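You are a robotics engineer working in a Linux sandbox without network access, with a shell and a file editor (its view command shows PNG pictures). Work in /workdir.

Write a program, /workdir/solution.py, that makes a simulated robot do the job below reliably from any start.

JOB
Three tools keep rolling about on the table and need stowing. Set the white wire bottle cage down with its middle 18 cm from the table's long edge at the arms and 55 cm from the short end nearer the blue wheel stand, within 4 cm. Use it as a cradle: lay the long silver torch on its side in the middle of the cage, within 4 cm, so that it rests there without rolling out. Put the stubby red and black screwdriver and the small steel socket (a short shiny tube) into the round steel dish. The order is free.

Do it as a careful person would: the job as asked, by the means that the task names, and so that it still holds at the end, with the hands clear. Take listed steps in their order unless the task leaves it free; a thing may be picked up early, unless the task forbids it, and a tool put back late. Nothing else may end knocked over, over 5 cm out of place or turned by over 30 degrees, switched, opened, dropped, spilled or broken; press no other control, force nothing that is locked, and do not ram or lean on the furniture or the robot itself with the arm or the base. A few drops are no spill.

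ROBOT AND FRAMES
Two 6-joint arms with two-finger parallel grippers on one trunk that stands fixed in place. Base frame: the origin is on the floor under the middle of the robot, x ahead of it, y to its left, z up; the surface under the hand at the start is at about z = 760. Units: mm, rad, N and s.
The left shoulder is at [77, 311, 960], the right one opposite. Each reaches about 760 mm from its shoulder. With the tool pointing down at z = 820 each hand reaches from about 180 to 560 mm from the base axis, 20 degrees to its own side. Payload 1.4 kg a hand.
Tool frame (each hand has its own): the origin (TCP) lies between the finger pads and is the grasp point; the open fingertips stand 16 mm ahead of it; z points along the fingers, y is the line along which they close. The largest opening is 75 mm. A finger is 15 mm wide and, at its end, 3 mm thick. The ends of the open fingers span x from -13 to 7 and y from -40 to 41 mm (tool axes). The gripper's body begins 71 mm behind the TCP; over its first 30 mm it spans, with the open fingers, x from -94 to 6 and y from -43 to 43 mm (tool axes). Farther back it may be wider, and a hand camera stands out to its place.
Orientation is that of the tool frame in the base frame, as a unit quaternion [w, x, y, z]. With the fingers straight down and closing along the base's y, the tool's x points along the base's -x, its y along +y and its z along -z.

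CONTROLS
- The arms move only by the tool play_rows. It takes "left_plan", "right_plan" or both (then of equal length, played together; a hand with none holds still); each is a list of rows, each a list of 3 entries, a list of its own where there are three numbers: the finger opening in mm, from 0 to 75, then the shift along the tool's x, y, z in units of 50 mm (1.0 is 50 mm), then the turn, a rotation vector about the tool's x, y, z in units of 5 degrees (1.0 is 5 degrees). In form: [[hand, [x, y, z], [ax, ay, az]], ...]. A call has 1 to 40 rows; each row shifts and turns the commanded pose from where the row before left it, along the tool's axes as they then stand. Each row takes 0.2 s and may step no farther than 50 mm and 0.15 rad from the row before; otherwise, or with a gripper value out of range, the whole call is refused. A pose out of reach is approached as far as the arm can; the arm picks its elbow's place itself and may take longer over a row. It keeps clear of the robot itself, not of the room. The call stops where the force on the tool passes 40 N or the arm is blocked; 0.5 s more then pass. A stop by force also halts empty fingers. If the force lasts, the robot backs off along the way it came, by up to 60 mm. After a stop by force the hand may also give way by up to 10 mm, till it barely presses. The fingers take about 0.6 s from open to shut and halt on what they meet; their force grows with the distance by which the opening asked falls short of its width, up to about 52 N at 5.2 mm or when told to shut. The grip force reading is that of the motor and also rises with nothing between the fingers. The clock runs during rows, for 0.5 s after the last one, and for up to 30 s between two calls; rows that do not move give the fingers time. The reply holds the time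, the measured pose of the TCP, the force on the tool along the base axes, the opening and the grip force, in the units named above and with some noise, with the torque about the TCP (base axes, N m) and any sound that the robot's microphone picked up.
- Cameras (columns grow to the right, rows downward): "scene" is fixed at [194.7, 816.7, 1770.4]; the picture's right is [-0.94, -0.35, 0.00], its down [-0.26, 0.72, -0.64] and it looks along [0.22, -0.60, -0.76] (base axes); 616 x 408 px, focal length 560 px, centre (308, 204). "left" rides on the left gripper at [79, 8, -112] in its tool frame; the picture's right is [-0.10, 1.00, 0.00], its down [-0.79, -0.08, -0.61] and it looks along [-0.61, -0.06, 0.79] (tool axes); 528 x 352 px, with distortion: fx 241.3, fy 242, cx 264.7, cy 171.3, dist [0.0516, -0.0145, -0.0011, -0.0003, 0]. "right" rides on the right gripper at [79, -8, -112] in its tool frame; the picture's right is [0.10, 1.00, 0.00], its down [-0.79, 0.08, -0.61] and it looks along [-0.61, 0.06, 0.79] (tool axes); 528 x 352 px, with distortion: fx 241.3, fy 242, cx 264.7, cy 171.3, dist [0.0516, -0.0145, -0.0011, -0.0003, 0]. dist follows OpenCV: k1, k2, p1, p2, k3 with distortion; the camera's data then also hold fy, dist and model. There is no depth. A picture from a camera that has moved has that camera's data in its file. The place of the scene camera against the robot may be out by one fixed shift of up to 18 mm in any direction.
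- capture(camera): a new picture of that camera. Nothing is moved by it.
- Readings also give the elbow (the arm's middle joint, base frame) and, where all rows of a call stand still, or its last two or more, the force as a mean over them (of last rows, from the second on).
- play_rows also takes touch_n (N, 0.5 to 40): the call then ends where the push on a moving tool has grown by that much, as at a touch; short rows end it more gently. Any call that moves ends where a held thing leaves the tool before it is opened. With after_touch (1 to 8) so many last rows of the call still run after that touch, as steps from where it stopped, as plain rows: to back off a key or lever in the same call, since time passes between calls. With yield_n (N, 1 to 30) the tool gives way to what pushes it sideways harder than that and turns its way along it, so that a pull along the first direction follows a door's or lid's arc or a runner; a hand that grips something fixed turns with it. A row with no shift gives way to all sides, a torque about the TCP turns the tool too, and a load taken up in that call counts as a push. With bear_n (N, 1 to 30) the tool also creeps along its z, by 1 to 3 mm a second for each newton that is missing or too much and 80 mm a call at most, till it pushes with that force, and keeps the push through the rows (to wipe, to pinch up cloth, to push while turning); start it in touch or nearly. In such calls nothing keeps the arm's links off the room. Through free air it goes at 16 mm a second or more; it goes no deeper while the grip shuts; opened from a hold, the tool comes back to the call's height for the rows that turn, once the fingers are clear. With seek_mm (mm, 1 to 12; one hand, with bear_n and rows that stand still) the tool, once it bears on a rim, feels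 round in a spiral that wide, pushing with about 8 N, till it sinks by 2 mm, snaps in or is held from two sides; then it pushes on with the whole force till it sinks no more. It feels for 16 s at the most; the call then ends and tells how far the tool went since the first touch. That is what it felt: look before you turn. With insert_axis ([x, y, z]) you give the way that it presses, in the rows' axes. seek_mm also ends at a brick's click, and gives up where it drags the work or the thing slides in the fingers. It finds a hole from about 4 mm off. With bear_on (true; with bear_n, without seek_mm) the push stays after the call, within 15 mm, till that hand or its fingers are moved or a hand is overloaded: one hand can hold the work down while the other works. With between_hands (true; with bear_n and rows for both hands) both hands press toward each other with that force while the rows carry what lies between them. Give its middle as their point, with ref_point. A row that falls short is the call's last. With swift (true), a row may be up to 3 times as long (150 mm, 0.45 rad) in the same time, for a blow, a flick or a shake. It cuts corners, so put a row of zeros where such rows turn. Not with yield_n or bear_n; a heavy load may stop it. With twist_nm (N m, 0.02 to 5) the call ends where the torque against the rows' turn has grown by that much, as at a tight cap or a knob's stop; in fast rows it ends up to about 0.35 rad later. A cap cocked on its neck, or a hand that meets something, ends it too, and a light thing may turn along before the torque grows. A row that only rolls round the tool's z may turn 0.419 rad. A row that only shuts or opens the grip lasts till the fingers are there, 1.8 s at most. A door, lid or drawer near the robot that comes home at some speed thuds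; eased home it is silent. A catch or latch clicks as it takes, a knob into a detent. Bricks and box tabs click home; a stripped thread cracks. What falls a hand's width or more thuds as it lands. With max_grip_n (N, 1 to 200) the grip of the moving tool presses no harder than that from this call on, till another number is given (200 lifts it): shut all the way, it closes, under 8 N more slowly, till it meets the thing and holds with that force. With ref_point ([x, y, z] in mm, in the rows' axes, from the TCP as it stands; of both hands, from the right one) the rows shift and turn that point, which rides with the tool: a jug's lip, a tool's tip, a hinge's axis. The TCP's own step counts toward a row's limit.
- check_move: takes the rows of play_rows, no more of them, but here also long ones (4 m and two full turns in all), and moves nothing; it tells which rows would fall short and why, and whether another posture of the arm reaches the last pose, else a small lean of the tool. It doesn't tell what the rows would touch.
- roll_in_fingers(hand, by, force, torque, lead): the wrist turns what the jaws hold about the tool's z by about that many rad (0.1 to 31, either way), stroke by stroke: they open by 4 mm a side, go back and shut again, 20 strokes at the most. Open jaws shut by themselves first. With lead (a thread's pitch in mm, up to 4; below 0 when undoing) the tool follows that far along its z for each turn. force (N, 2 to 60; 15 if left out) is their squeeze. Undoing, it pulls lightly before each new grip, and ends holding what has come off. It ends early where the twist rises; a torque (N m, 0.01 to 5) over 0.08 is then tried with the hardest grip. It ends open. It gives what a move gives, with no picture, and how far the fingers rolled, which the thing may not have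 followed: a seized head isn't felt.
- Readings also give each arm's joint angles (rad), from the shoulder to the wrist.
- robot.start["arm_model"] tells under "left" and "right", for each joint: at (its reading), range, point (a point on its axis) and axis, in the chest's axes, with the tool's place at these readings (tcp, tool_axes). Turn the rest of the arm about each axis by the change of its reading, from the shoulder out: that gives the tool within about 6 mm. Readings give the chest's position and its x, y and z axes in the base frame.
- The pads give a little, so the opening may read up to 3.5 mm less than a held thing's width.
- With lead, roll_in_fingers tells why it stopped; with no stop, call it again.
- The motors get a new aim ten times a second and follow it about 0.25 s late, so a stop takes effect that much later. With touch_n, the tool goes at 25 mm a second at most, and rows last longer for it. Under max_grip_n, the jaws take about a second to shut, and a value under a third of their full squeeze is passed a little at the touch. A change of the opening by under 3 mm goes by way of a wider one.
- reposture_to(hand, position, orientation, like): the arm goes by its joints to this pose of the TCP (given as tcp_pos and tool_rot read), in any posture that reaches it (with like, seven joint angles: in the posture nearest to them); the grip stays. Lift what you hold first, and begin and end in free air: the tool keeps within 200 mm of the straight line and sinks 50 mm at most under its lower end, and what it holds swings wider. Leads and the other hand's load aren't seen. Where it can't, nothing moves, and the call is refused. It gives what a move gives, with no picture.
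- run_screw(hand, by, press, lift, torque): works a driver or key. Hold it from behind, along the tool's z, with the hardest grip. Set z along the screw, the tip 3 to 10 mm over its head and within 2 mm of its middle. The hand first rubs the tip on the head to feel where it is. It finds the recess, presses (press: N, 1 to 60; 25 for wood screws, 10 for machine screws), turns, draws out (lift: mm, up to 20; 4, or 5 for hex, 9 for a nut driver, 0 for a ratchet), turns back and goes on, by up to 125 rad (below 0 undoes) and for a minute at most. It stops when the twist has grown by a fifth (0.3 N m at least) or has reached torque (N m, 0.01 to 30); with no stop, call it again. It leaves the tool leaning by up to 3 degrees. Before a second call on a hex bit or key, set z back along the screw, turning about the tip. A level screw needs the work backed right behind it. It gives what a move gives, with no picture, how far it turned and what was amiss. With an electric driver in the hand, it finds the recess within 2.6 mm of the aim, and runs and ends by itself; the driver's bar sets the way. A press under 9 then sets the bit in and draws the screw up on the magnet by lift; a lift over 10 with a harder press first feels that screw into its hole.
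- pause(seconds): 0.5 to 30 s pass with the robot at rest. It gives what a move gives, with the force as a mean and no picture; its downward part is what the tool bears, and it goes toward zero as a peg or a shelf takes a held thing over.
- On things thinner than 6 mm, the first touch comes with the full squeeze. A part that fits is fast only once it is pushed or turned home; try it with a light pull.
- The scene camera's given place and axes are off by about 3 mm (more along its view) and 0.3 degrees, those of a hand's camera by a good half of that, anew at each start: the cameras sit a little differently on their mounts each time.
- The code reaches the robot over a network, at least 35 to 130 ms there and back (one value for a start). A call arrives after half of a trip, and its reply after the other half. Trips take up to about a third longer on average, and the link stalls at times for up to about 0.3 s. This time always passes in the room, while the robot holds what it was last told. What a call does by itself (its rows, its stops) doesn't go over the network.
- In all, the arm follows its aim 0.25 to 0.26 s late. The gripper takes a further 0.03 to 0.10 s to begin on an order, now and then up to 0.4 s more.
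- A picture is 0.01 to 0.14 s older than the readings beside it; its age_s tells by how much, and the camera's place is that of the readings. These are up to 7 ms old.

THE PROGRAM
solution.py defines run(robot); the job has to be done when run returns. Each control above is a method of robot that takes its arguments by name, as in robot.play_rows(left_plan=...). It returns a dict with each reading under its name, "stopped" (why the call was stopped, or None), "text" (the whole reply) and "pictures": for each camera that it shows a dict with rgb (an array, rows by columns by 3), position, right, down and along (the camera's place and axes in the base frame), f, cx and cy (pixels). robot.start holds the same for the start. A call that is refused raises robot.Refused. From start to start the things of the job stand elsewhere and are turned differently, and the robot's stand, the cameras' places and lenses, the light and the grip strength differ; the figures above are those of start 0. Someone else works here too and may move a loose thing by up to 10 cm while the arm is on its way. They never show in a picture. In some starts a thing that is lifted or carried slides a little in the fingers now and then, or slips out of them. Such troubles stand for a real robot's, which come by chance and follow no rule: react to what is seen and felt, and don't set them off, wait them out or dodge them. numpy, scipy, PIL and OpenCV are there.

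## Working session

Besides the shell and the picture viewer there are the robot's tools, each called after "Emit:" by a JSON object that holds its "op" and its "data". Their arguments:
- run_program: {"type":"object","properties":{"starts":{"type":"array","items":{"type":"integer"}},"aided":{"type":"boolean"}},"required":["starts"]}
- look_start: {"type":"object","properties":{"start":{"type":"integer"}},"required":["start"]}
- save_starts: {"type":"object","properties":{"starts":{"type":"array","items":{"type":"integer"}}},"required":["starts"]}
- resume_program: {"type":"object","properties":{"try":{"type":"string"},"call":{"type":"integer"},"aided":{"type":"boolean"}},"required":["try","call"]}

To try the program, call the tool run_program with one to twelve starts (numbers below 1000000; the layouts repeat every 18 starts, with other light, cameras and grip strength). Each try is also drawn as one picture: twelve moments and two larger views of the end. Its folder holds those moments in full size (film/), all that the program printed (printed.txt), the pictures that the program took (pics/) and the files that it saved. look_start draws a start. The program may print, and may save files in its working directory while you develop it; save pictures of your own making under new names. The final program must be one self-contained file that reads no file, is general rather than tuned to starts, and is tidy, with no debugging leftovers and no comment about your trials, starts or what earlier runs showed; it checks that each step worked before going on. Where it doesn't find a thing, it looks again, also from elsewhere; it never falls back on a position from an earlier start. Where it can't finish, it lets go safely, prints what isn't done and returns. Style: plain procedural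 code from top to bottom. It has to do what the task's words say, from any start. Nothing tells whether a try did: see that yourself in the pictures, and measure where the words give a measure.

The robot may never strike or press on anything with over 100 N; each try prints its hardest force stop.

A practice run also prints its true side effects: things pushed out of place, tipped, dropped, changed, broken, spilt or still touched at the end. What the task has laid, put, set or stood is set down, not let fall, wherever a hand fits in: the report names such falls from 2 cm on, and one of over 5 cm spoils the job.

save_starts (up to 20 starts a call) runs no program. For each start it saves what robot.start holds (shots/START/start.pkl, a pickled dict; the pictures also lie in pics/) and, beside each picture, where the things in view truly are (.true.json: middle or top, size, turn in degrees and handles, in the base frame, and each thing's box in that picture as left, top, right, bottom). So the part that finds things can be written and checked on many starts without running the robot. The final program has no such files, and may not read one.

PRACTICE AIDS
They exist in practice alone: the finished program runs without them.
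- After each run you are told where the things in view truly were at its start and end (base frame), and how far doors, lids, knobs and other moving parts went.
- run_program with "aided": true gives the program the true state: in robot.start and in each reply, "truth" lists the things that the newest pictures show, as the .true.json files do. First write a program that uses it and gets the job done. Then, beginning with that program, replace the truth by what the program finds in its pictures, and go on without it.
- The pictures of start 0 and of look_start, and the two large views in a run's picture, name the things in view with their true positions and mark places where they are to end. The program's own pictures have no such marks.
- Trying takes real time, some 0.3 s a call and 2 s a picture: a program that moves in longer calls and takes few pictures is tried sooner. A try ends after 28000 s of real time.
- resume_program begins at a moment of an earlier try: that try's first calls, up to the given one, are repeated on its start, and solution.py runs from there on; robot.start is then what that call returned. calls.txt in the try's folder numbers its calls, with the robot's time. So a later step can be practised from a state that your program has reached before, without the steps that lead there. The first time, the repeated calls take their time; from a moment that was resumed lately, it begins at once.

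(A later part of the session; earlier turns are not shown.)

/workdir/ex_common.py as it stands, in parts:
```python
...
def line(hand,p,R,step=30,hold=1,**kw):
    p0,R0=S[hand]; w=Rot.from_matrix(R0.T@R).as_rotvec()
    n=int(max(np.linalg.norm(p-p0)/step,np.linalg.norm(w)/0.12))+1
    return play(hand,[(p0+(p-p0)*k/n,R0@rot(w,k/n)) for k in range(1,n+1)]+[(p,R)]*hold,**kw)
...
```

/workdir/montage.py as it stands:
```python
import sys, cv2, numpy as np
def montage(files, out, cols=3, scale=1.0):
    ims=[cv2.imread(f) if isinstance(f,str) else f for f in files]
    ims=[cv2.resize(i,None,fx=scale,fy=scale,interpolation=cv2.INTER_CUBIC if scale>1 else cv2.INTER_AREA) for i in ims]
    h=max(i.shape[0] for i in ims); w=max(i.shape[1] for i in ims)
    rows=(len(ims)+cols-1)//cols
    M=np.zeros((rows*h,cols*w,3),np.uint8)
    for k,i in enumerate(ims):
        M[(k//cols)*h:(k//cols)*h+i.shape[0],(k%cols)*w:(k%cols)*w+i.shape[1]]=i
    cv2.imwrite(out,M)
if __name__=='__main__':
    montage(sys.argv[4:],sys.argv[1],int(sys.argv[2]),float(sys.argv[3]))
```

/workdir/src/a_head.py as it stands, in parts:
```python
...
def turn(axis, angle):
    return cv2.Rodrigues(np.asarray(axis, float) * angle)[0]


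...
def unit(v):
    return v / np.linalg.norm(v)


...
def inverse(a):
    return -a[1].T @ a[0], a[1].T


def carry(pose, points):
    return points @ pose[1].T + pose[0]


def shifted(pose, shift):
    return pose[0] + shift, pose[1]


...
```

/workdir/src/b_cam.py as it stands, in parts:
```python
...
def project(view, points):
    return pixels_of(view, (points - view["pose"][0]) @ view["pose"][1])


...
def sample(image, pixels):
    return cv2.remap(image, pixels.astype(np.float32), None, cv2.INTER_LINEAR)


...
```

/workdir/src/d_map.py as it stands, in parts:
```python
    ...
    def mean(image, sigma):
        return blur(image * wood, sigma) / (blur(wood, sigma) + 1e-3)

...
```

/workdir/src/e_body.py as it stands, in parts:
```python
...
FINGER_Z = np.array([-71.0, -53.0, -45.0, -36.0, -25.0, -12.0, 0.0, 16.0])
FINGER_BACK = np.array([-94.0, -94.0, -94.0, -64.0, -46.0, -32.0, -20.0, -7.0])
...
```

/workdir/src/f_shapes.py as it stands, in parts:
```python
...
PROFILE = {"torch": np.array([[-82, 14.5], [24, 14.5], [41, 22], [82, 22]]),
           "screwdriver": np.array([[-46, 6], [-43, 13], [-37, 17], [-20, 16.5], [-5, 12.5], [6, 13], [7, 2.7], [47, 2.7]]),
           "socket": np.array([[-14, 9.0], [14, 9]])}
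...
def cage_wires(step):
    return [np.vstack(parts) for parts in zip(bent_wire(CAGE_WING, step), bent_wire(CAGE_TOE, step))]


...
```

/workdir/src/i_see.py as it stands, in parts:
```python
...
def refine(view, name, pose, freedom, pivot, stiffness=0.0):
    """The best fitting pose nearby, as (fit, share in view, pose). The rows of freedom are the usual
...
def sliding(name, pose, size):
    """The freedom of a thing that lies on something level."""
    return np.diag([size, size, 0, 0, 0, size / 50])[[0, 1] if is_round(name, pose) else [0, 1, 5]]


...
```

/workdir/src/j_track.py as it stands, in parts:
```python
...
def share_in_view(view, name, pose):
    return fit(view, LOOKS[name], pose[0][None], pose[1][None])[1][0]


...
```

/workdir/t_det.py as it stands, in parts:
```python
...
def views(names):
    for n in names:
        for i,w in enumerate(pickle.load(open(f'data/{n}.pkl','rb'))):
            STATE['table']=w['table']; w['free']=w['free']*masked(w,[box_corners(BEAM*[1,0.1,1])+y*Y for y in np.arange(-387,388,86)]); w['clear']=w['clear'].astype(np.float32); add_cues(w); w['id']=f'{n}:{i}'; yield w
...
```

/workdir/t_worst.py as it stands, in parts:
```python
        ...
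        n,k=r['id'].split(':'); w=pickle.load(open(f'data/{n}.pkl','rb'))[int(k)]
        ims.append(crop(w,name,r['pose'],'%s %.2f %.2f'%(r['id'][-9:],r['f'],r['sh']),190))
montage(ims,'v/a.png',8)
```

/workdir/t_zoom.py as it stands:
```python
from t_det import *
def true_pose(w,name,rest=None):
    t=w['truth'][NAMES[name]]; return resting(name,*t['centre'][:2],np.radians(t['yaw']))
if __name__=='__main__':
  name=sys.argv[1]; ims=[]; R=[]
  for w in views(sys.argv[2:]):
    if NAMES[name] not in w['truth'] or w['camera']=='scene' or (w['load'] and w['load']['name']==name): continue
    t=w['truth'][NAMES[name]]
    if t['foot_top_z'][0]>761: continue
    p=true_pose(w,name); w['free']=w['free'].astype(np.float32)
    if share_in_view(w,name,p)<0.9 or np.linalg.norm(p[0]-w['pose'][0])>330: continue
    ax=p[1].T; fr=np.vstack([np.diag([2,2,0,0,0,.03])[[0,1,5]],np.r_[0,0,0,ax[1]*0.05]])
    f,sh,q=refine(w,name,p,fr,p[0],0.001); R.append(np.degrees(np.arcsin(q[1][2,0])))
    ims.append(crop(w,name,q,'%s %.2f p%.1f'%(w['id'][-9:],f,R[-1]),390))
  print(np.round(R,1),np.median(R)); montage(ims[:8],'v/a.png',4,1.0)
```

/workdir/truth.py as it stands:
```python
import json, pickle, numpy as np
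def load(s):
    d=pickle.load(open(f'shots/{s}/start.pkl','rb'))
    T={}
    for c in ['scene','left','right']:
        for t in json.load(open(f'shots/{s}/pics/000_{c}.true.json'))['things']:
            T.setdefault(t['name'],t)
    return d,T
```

View /workdir/v/b.png

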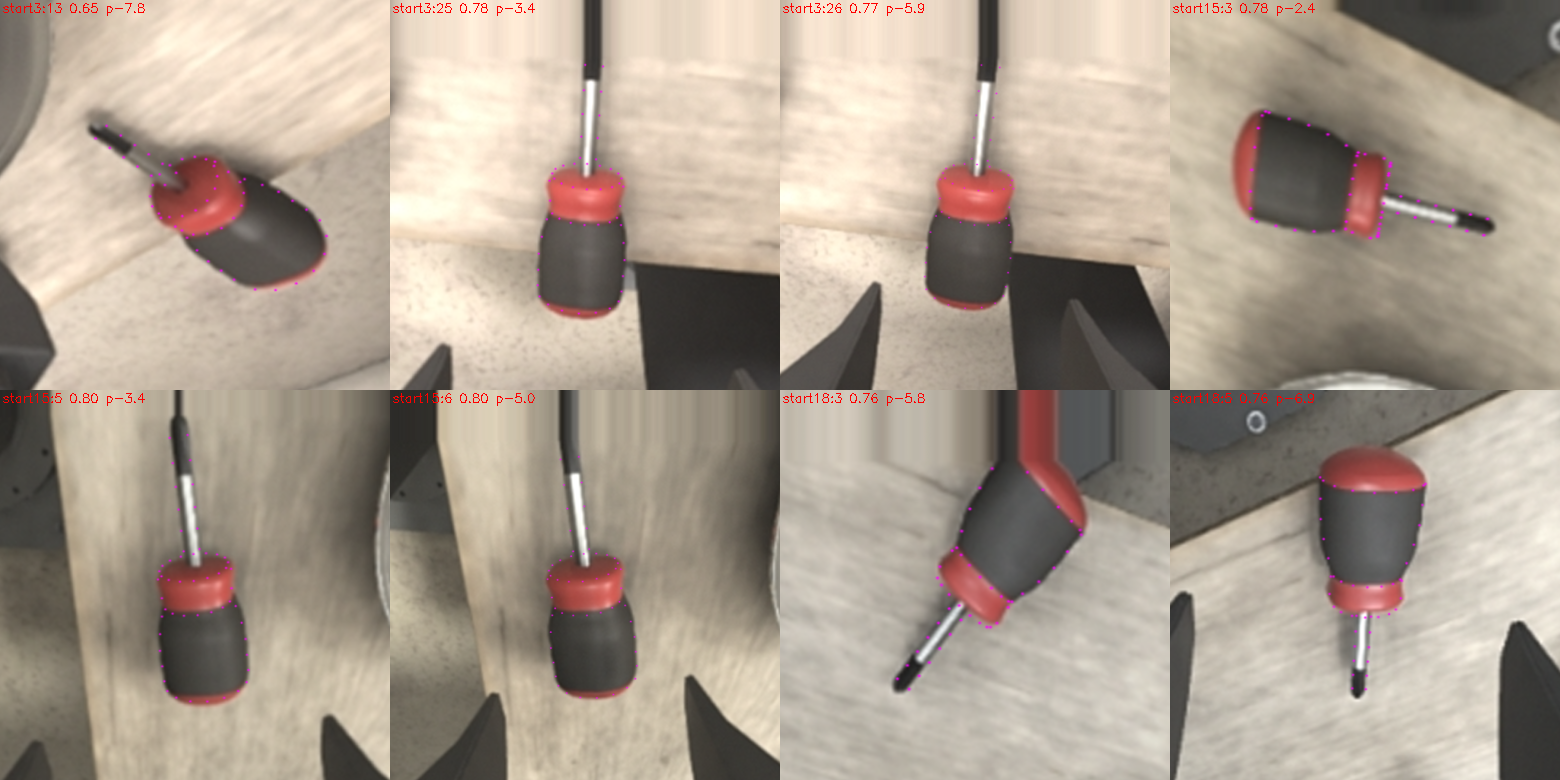

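View /workdir/v/a.png

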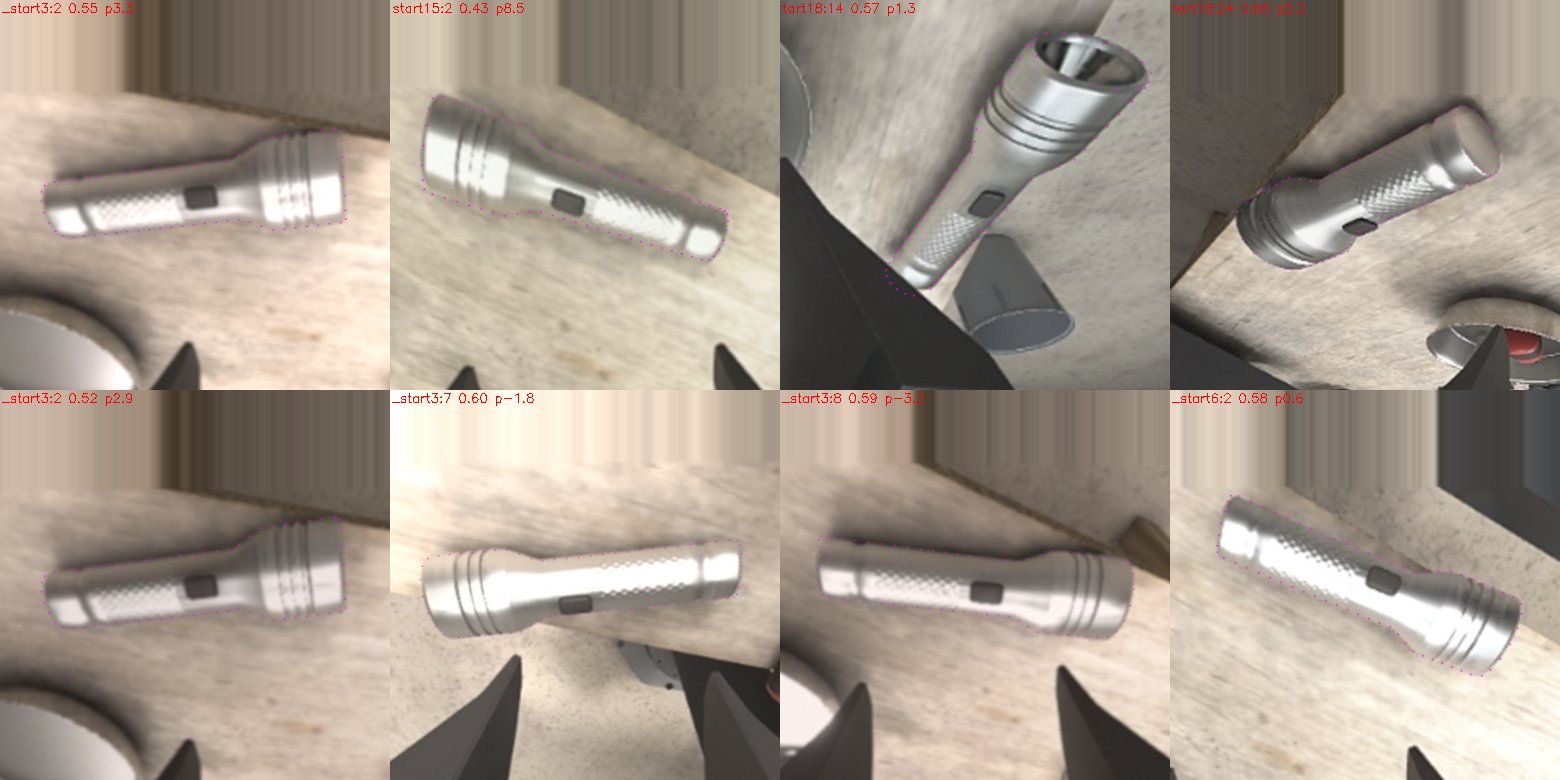

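```bash
cd /workdir && export OMP_NUM_THREADS=1 && python - <<'E'
from t_zoom import *
strips=[]
for w in views('013_start3 013_start15 013_start18 012_start3 012_start6 012_start41'.split()):
    name='torch'
    if name not in w['truth'] or w['camera']=='scene' or (w['load'] and w['load']['name']==name): continue
    t=w['truth'][name]
    if t['foot_top_z'][0]>761 or t['tilt']>3: continue
    p=true_pose(w,name); w['free']=w['free'].astype(np.float32); p=shifted(p,-0.0*Z)
    if share_in_view(w,name,p)<0.4 or np.linalg.norm(p[0]-w['pose'][0])>260: continue
    f,sh,q=refine(w,name,p,sliding(name,p,2),p[0],0.01)
    xs=np.arange(-90,90,0.2); an=np.radians(np.arange(-70,70,1.0)); r=np.interp(xs,*PROFILE[name].T)
    P=np.stack([np.broadcast_to(xs,(len(an),len(xs))),np.outer(np.sin(an),r),np.outer(np.cos(an),r)],-1)
    im=sample(w['rgb'][:,:,::-1].copy(),project(w,carry(q,P))); cv2.putText(im,w['id']+' %.2f %.2f'%(f,sh),(5,15),0,0.5,(0,0,255),1)
    for x in range(-80,90,10): cv2.line(im,(int((x+90)*5),130),(int((x+90)*5),140),(0,0,255) if x else (255,0,0),1)
    strips.append(im)
print(len(strips)); montage(strips[:14],'v/a.png',2,0.85)
E
```

```text
28
```

View /workdir/v/a.png

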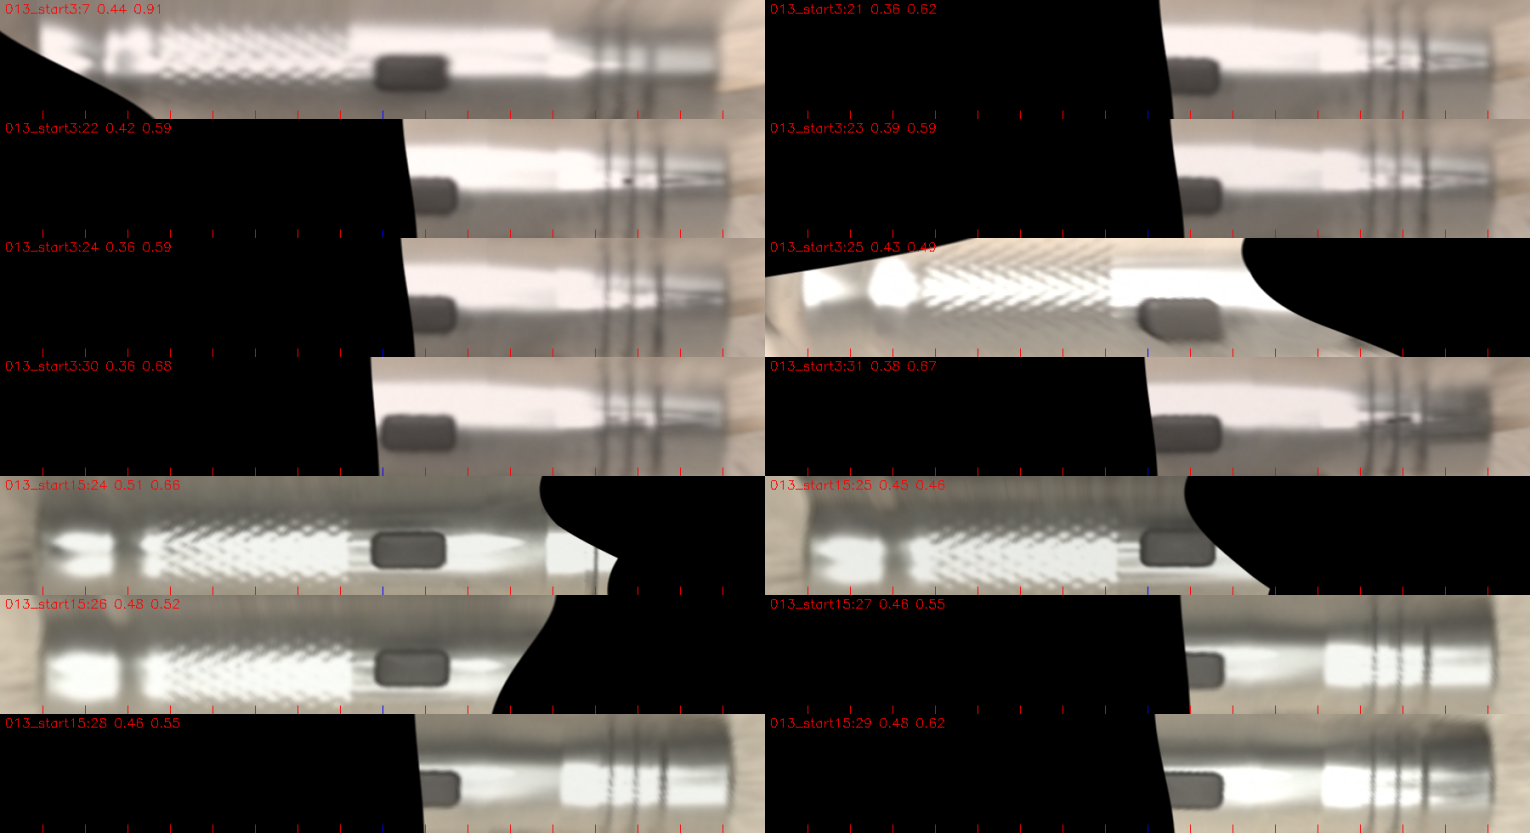

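```bash
cd /workdir && export OMP_NUM_THREADS=1 && python - <<'E'
from dev import *
P=cage_wires(0.7)[0]
def natural(point,normal,pitch,side,ahead=0):
    y=side*unit(np.array(normal,float)); z=turn(unit(np.array(normal,float)),pitch)@unit(y*y[2]-Z); R=np.c_[np.cross(y,z),y,z]; o=np.array(point)-ahead*z
    L=(P-o)@R
    m=(L[:,0]<7)&(L[:,0]>np.maximum(np.interp(L[:,2],FINGER_Z,FINGER_BACK),-13))&(L[:,2]<16)&(L[:,2]>-22)&(abs(L[:,1])<14)
    Q=L[m]-L[m].mean(0); u,s,vt=np.linalg.svd(Q,full_matrices=False); n=vt[2]*np.sign(vt[2][1])
    return 'n %s sag %.1f len %.0f ang %.0f'%((side*R@n).round(2),np.ptp(Q@vt[1]),np.ptp(Q@vt[0]),np.degrees(np.arccos(n[1]))), z
for point,normal in [((64,38,52),(-0.1,1,0.06)),((60,37,58),(-0.1,1,0.1)),((-53,39,44),(0.12,1,-0.15)),((-54,39,46),(0.12,1,-0.15)),((-72,0,33),(1,0,0))]:
    print(point)
    for pitch in (-45,-30,-15,0,15,30,45):
        a,z=natural(point,normal,np.radians(pitch),1); b,_=natural(point,normal,np.radians(pitch),-1); print('  ',z.round(1),a,'|',b)
for r in ('013_start15','013_start18'):
    L=pickle.load(open(f'runs/{r}/log.pkl','rb'))
    for e in L:
        if e[0]=='capture' and e[4] and e[4]['name']=='cage': g=inverse(e[4]['grip']); print(r,g[0],'x',g[1][:,0],'y',g[1][:,1],'z',g[1][:,2])
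E
```

```text
(64, 38, 52)
   [ 0.7  0.1 -0.7] n [-0.26  0.97 -0.  ] sag 8.4 len 38 ang 10 | n [-0.26  0.97 -0.  ] sag 8.4 len 38 ang 10
   [ 0.5  0.1 -0.9] n [-0.27  0.96 -0.  ] sag 7.2 len 35 ang 10 | n [-0.22  0.98  0.03] sag 9.1 len 39 ang 7
   [ 0.3  0.1 -1. ] n [-0.34  0.94 -0.04] sag 5.2 len 32 ang 15 | n [-0.25  0.97  0.01] sag 7.7 len 36 ang 9
   [-0.   0.1 -1. ] n [-0.43  0.9  -0.09] sag 4.0 len 30 ang 22 | n [-0.32  0.95 -0.04] sag 6.4 len 34 ang 14
   [-0.3  0.  -1. ] n [-0.45  0.89 -0.09] sag 2.7 len 25 ang 23 | n [-0.26  0.97  0.04] sag 3.2 len 24 ang 9
   [-0.5  0.  -0.9] n [-0.48  0.87 -0.1 ] sag 2.4 len 24 ang 25 | n [-0.27  0.96  0.04] sag 2.3 len 21 ang 10
   [-0.7 -0.  -0.7] n [-0.47  0.88 -0.09] sag 1.8 len 21 ang 24 | n [-0.27  0.96  0.04] sag 2.0 len 19 ang 10
(60, 37, 58)
   [ 0.7  0.1 -0.7] n [-0.16  0.98  0.11] sag 6.7 len 33 ang 4 | n [-0.13  0.98  0.15] sag 8.9 len 39 ang 3
   [ 0.5  0.1 -0.9] n [-0.2   0.98  0.08] sag 5.3 len 29 ang 6 | n [-0.15  0.98  0.12] sag 7.4 len 35 ang 3
   [ 0.2  0.1 -1. ] n [-0.23  0.97  0.06] sag 4.5 len 27 ang 8 | n [-0.18  0.98  0.09] sag 6.4 len 32 ang 5
   [-0.   0.1 -1. ] n [-0.24  0.97  0.05] sag 3.7 len 25 ang 9 | n [-0.16  0.98  0.15] sag 3.5 len 23 ang 4
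   [-0.3  0.1 -1. ] n [-0.26  0.97  0.04] sag 2.9 len 23 ang 10 | n [-0.16  0.98  0.15] sag 2.8 len 21 ang 4
   [-0.5  0.  -0.9] n [-0.25  0.97  0.05] sag 2.4 len 21 ang 9 | n [-0.16  0.98  0.15] sag 2.5 len 20 ang 5
   [-0.7 -0.  -0.7] n [-0.24  0.97  0.06] sag 2.3 len 20 ang 9 | n [-0.15  0.98  0.16] sag 2.7 len 20 ang 5
(-53, 39, 44)
   [ 0.7 -0.2 -0.7] n [ 0.17  0.96 -0.21] sag 1.7 len 19 ang 5 | n [ 0.27  0.91 -0.31] sag 1.8 len 19 ang 14
   [ 0.5 -0.2 -0.9] n [ 0.17  0.96 -0.21] sag 1.7 len 19 ang 5 | n [ 0.28  0.9  -0.32] sag 2.3 len 21 ang 14
   [ 0.2 -0.2 -1. ] n [ 0.17  0.96 -0.21] sag 2.1 len 21 ang 5 | n [ 0.29  0.9  -0.33] sag 2.8 len 23 ang 15
   [-0.  -0.1 -1. ] n [ 0.18  0.95 -0.24] sag 3.3 len 27 ang 6 | n [ 0.28  0.9  -0.33] sag 3.2 len 25 ang 15
   [-0.3 -0.1 -1. ] n [ 0.21  0.94 -0.28] sag 5.6 len 34 ang 9 | n [ 0.26  0.92 -0.31] sag 3.9 len 28 ang 13
   [-0.5 -0.1 -0.9] n [ 0.18  0.95 -0.25] sag 6.8 len 38 ang 7 | n [ 0.22  0.93 -0.28] sag 4.7 len 31 ang 10
   [-0.7 -0.  -0.7] n [ 0.19  0.95 -0.26] sag 6.7 len 38 ang 8 | n [ 0.19  0.95 -0.26] sag 6.7 len 38 ang 8
(-54, 39, 46)
   [ 0.7 -0.2 -0.7] n [ 0.16  0.97 -0.2 ] sag 1.7 len 19 ang 4 | n [ 0.26  0.92 -0.3 ] sag 1.8 len 19 ang 13
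   [ 0.5 -0.2 -0.9] n [ 0.17  0.96 -0.21] sag 1.8 len 20 ang 5 | n [ 0.28  0.9  -0.32] sag 2.3 len 21 ang 14
   [ 0.2 -0.2 -1. ] n [ 0.17  0.96 -0.22] sag 2.1 len 21 ang 6 | n [ 0.28  0.9  -0.32] sag 2.3 len 21 ang 14
   [-0.  -0.1 -1. ] n [ 0.22  0.93 -0.28] sag 4.1 len 29 ang 10 | n [ 0.28  0.9  -0.32] sag 2.9 len 24 ang 15
   [-0.3 -0.1 -1. ] n [ 0.2   0.94 -0.27] sag 4.8 len 31 ang 9 | n [ 0.26  0.91 -0.31] sag 3.0 len 25 ang 13
   [-0.5 -0.1 -0.9] n [ 0.18  0.95 -0.25] sag 5.6 len 35 ang 7 | n [ 0.23  0.93 -0.28] sag 3.6 len 27 ang 10
   [-0.7 -0.  -0.7] n [ 0.18  0.95 -0.25] sag 6.6 len 38 ang 7 | n [ 0.2   0.94 -0.27] sag 5.7 len 35 ang 8
(-72, 0, 33)
   [ 0.  -0.7 -0.7] n [ 0.99  0.   -0.1 ] sag 14.5 len 24 ang 6 | n [ 0.99  0.01 -0.1 ] sag 19.9 len 23 ang 6
   [ 0.  -0.5 -0.9] n [ 0.99  0.   -0.1 ] sag 13.3 len 24 ang 6 | n [ 0.99  0.   -0.1 ] sag 20.4 len 24 ang 6
   [ 0.  -0.3 -1. ] n [ 1.  -0.  -0.1] sag 12.7 len 24 ang 6 | n [ 1.   0.  -0.1] sag 19.5 len 25 ang 6
   [ 0.  0. -1.] n [ 1.   -0.01 -0.09] sag 12.2 len 24 ang 5 | n [ 1.    0.01 -0.09] sag 12.2 len 24 ang 5
   [ 0.   0.3 -1. ] n [ 1.  -0.  -0.1] sag 19.5 len 25 ang 6 | n [ 1.   0.  -0.1] sag 12.7 len 24 ang 6
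   [ 0.   0.5 -0.9] n [ 0.99 -0.   -0.1 ] sag 20.4 len 24 ang 6 | n [ 0.99 -0.   -0.1 ] sag 13.3 len 24 ang 6
   [ 0.   0.7 -0.7] n [ 0.99 -0.01 -0.1 ] sag 19.9 len 23 ang 6 | n [ 0.99 -0.   -0.1 ] sag 14.5 len 24 ang 6
013_start15 [64. 38. 52.] x [-1.  -0.1 -0. ] y [-0.1   0.99  0.06] z [-0.01  0.06 -1.  ]
013_start15 [68.2  38.75 50.67] x [-0.93 -0.11  0.34] y [-0.2   0.95 -0.24] z [-0.3  -0.3  -0.91]
013_start15 [65.55 35.77 50.97] x [-0.88 -0.48  0.05] y [-0.48  0.87 -0.13] z [ 0.02 -0.13 -0.99]
013_start18 [64. 38. 52.] x [-0.79 -0.12  0.6 ] y [-0.1   0.99  0.06] z [-0.6  -0.01 -0.8 ]
013_start18 [56.54 35.62 61.21] x [-0.87 -0.06  0.49] y [-0.05  1.    0.03] z [-0.5   0.   -0.87]
013_start18 [64. 38. 52.] x [ 0.86  0.12 -0.5 ] y [ 0.1  -0.99 -0.06] z [-0.5   0.   -0.86]
013_start18 [63.9  37.17 51.95] x [ 0.84  0.19 -0.5 ] y [ 0.16 -0.98 -0.11] z [-0.51  0.01 -0.86]
```

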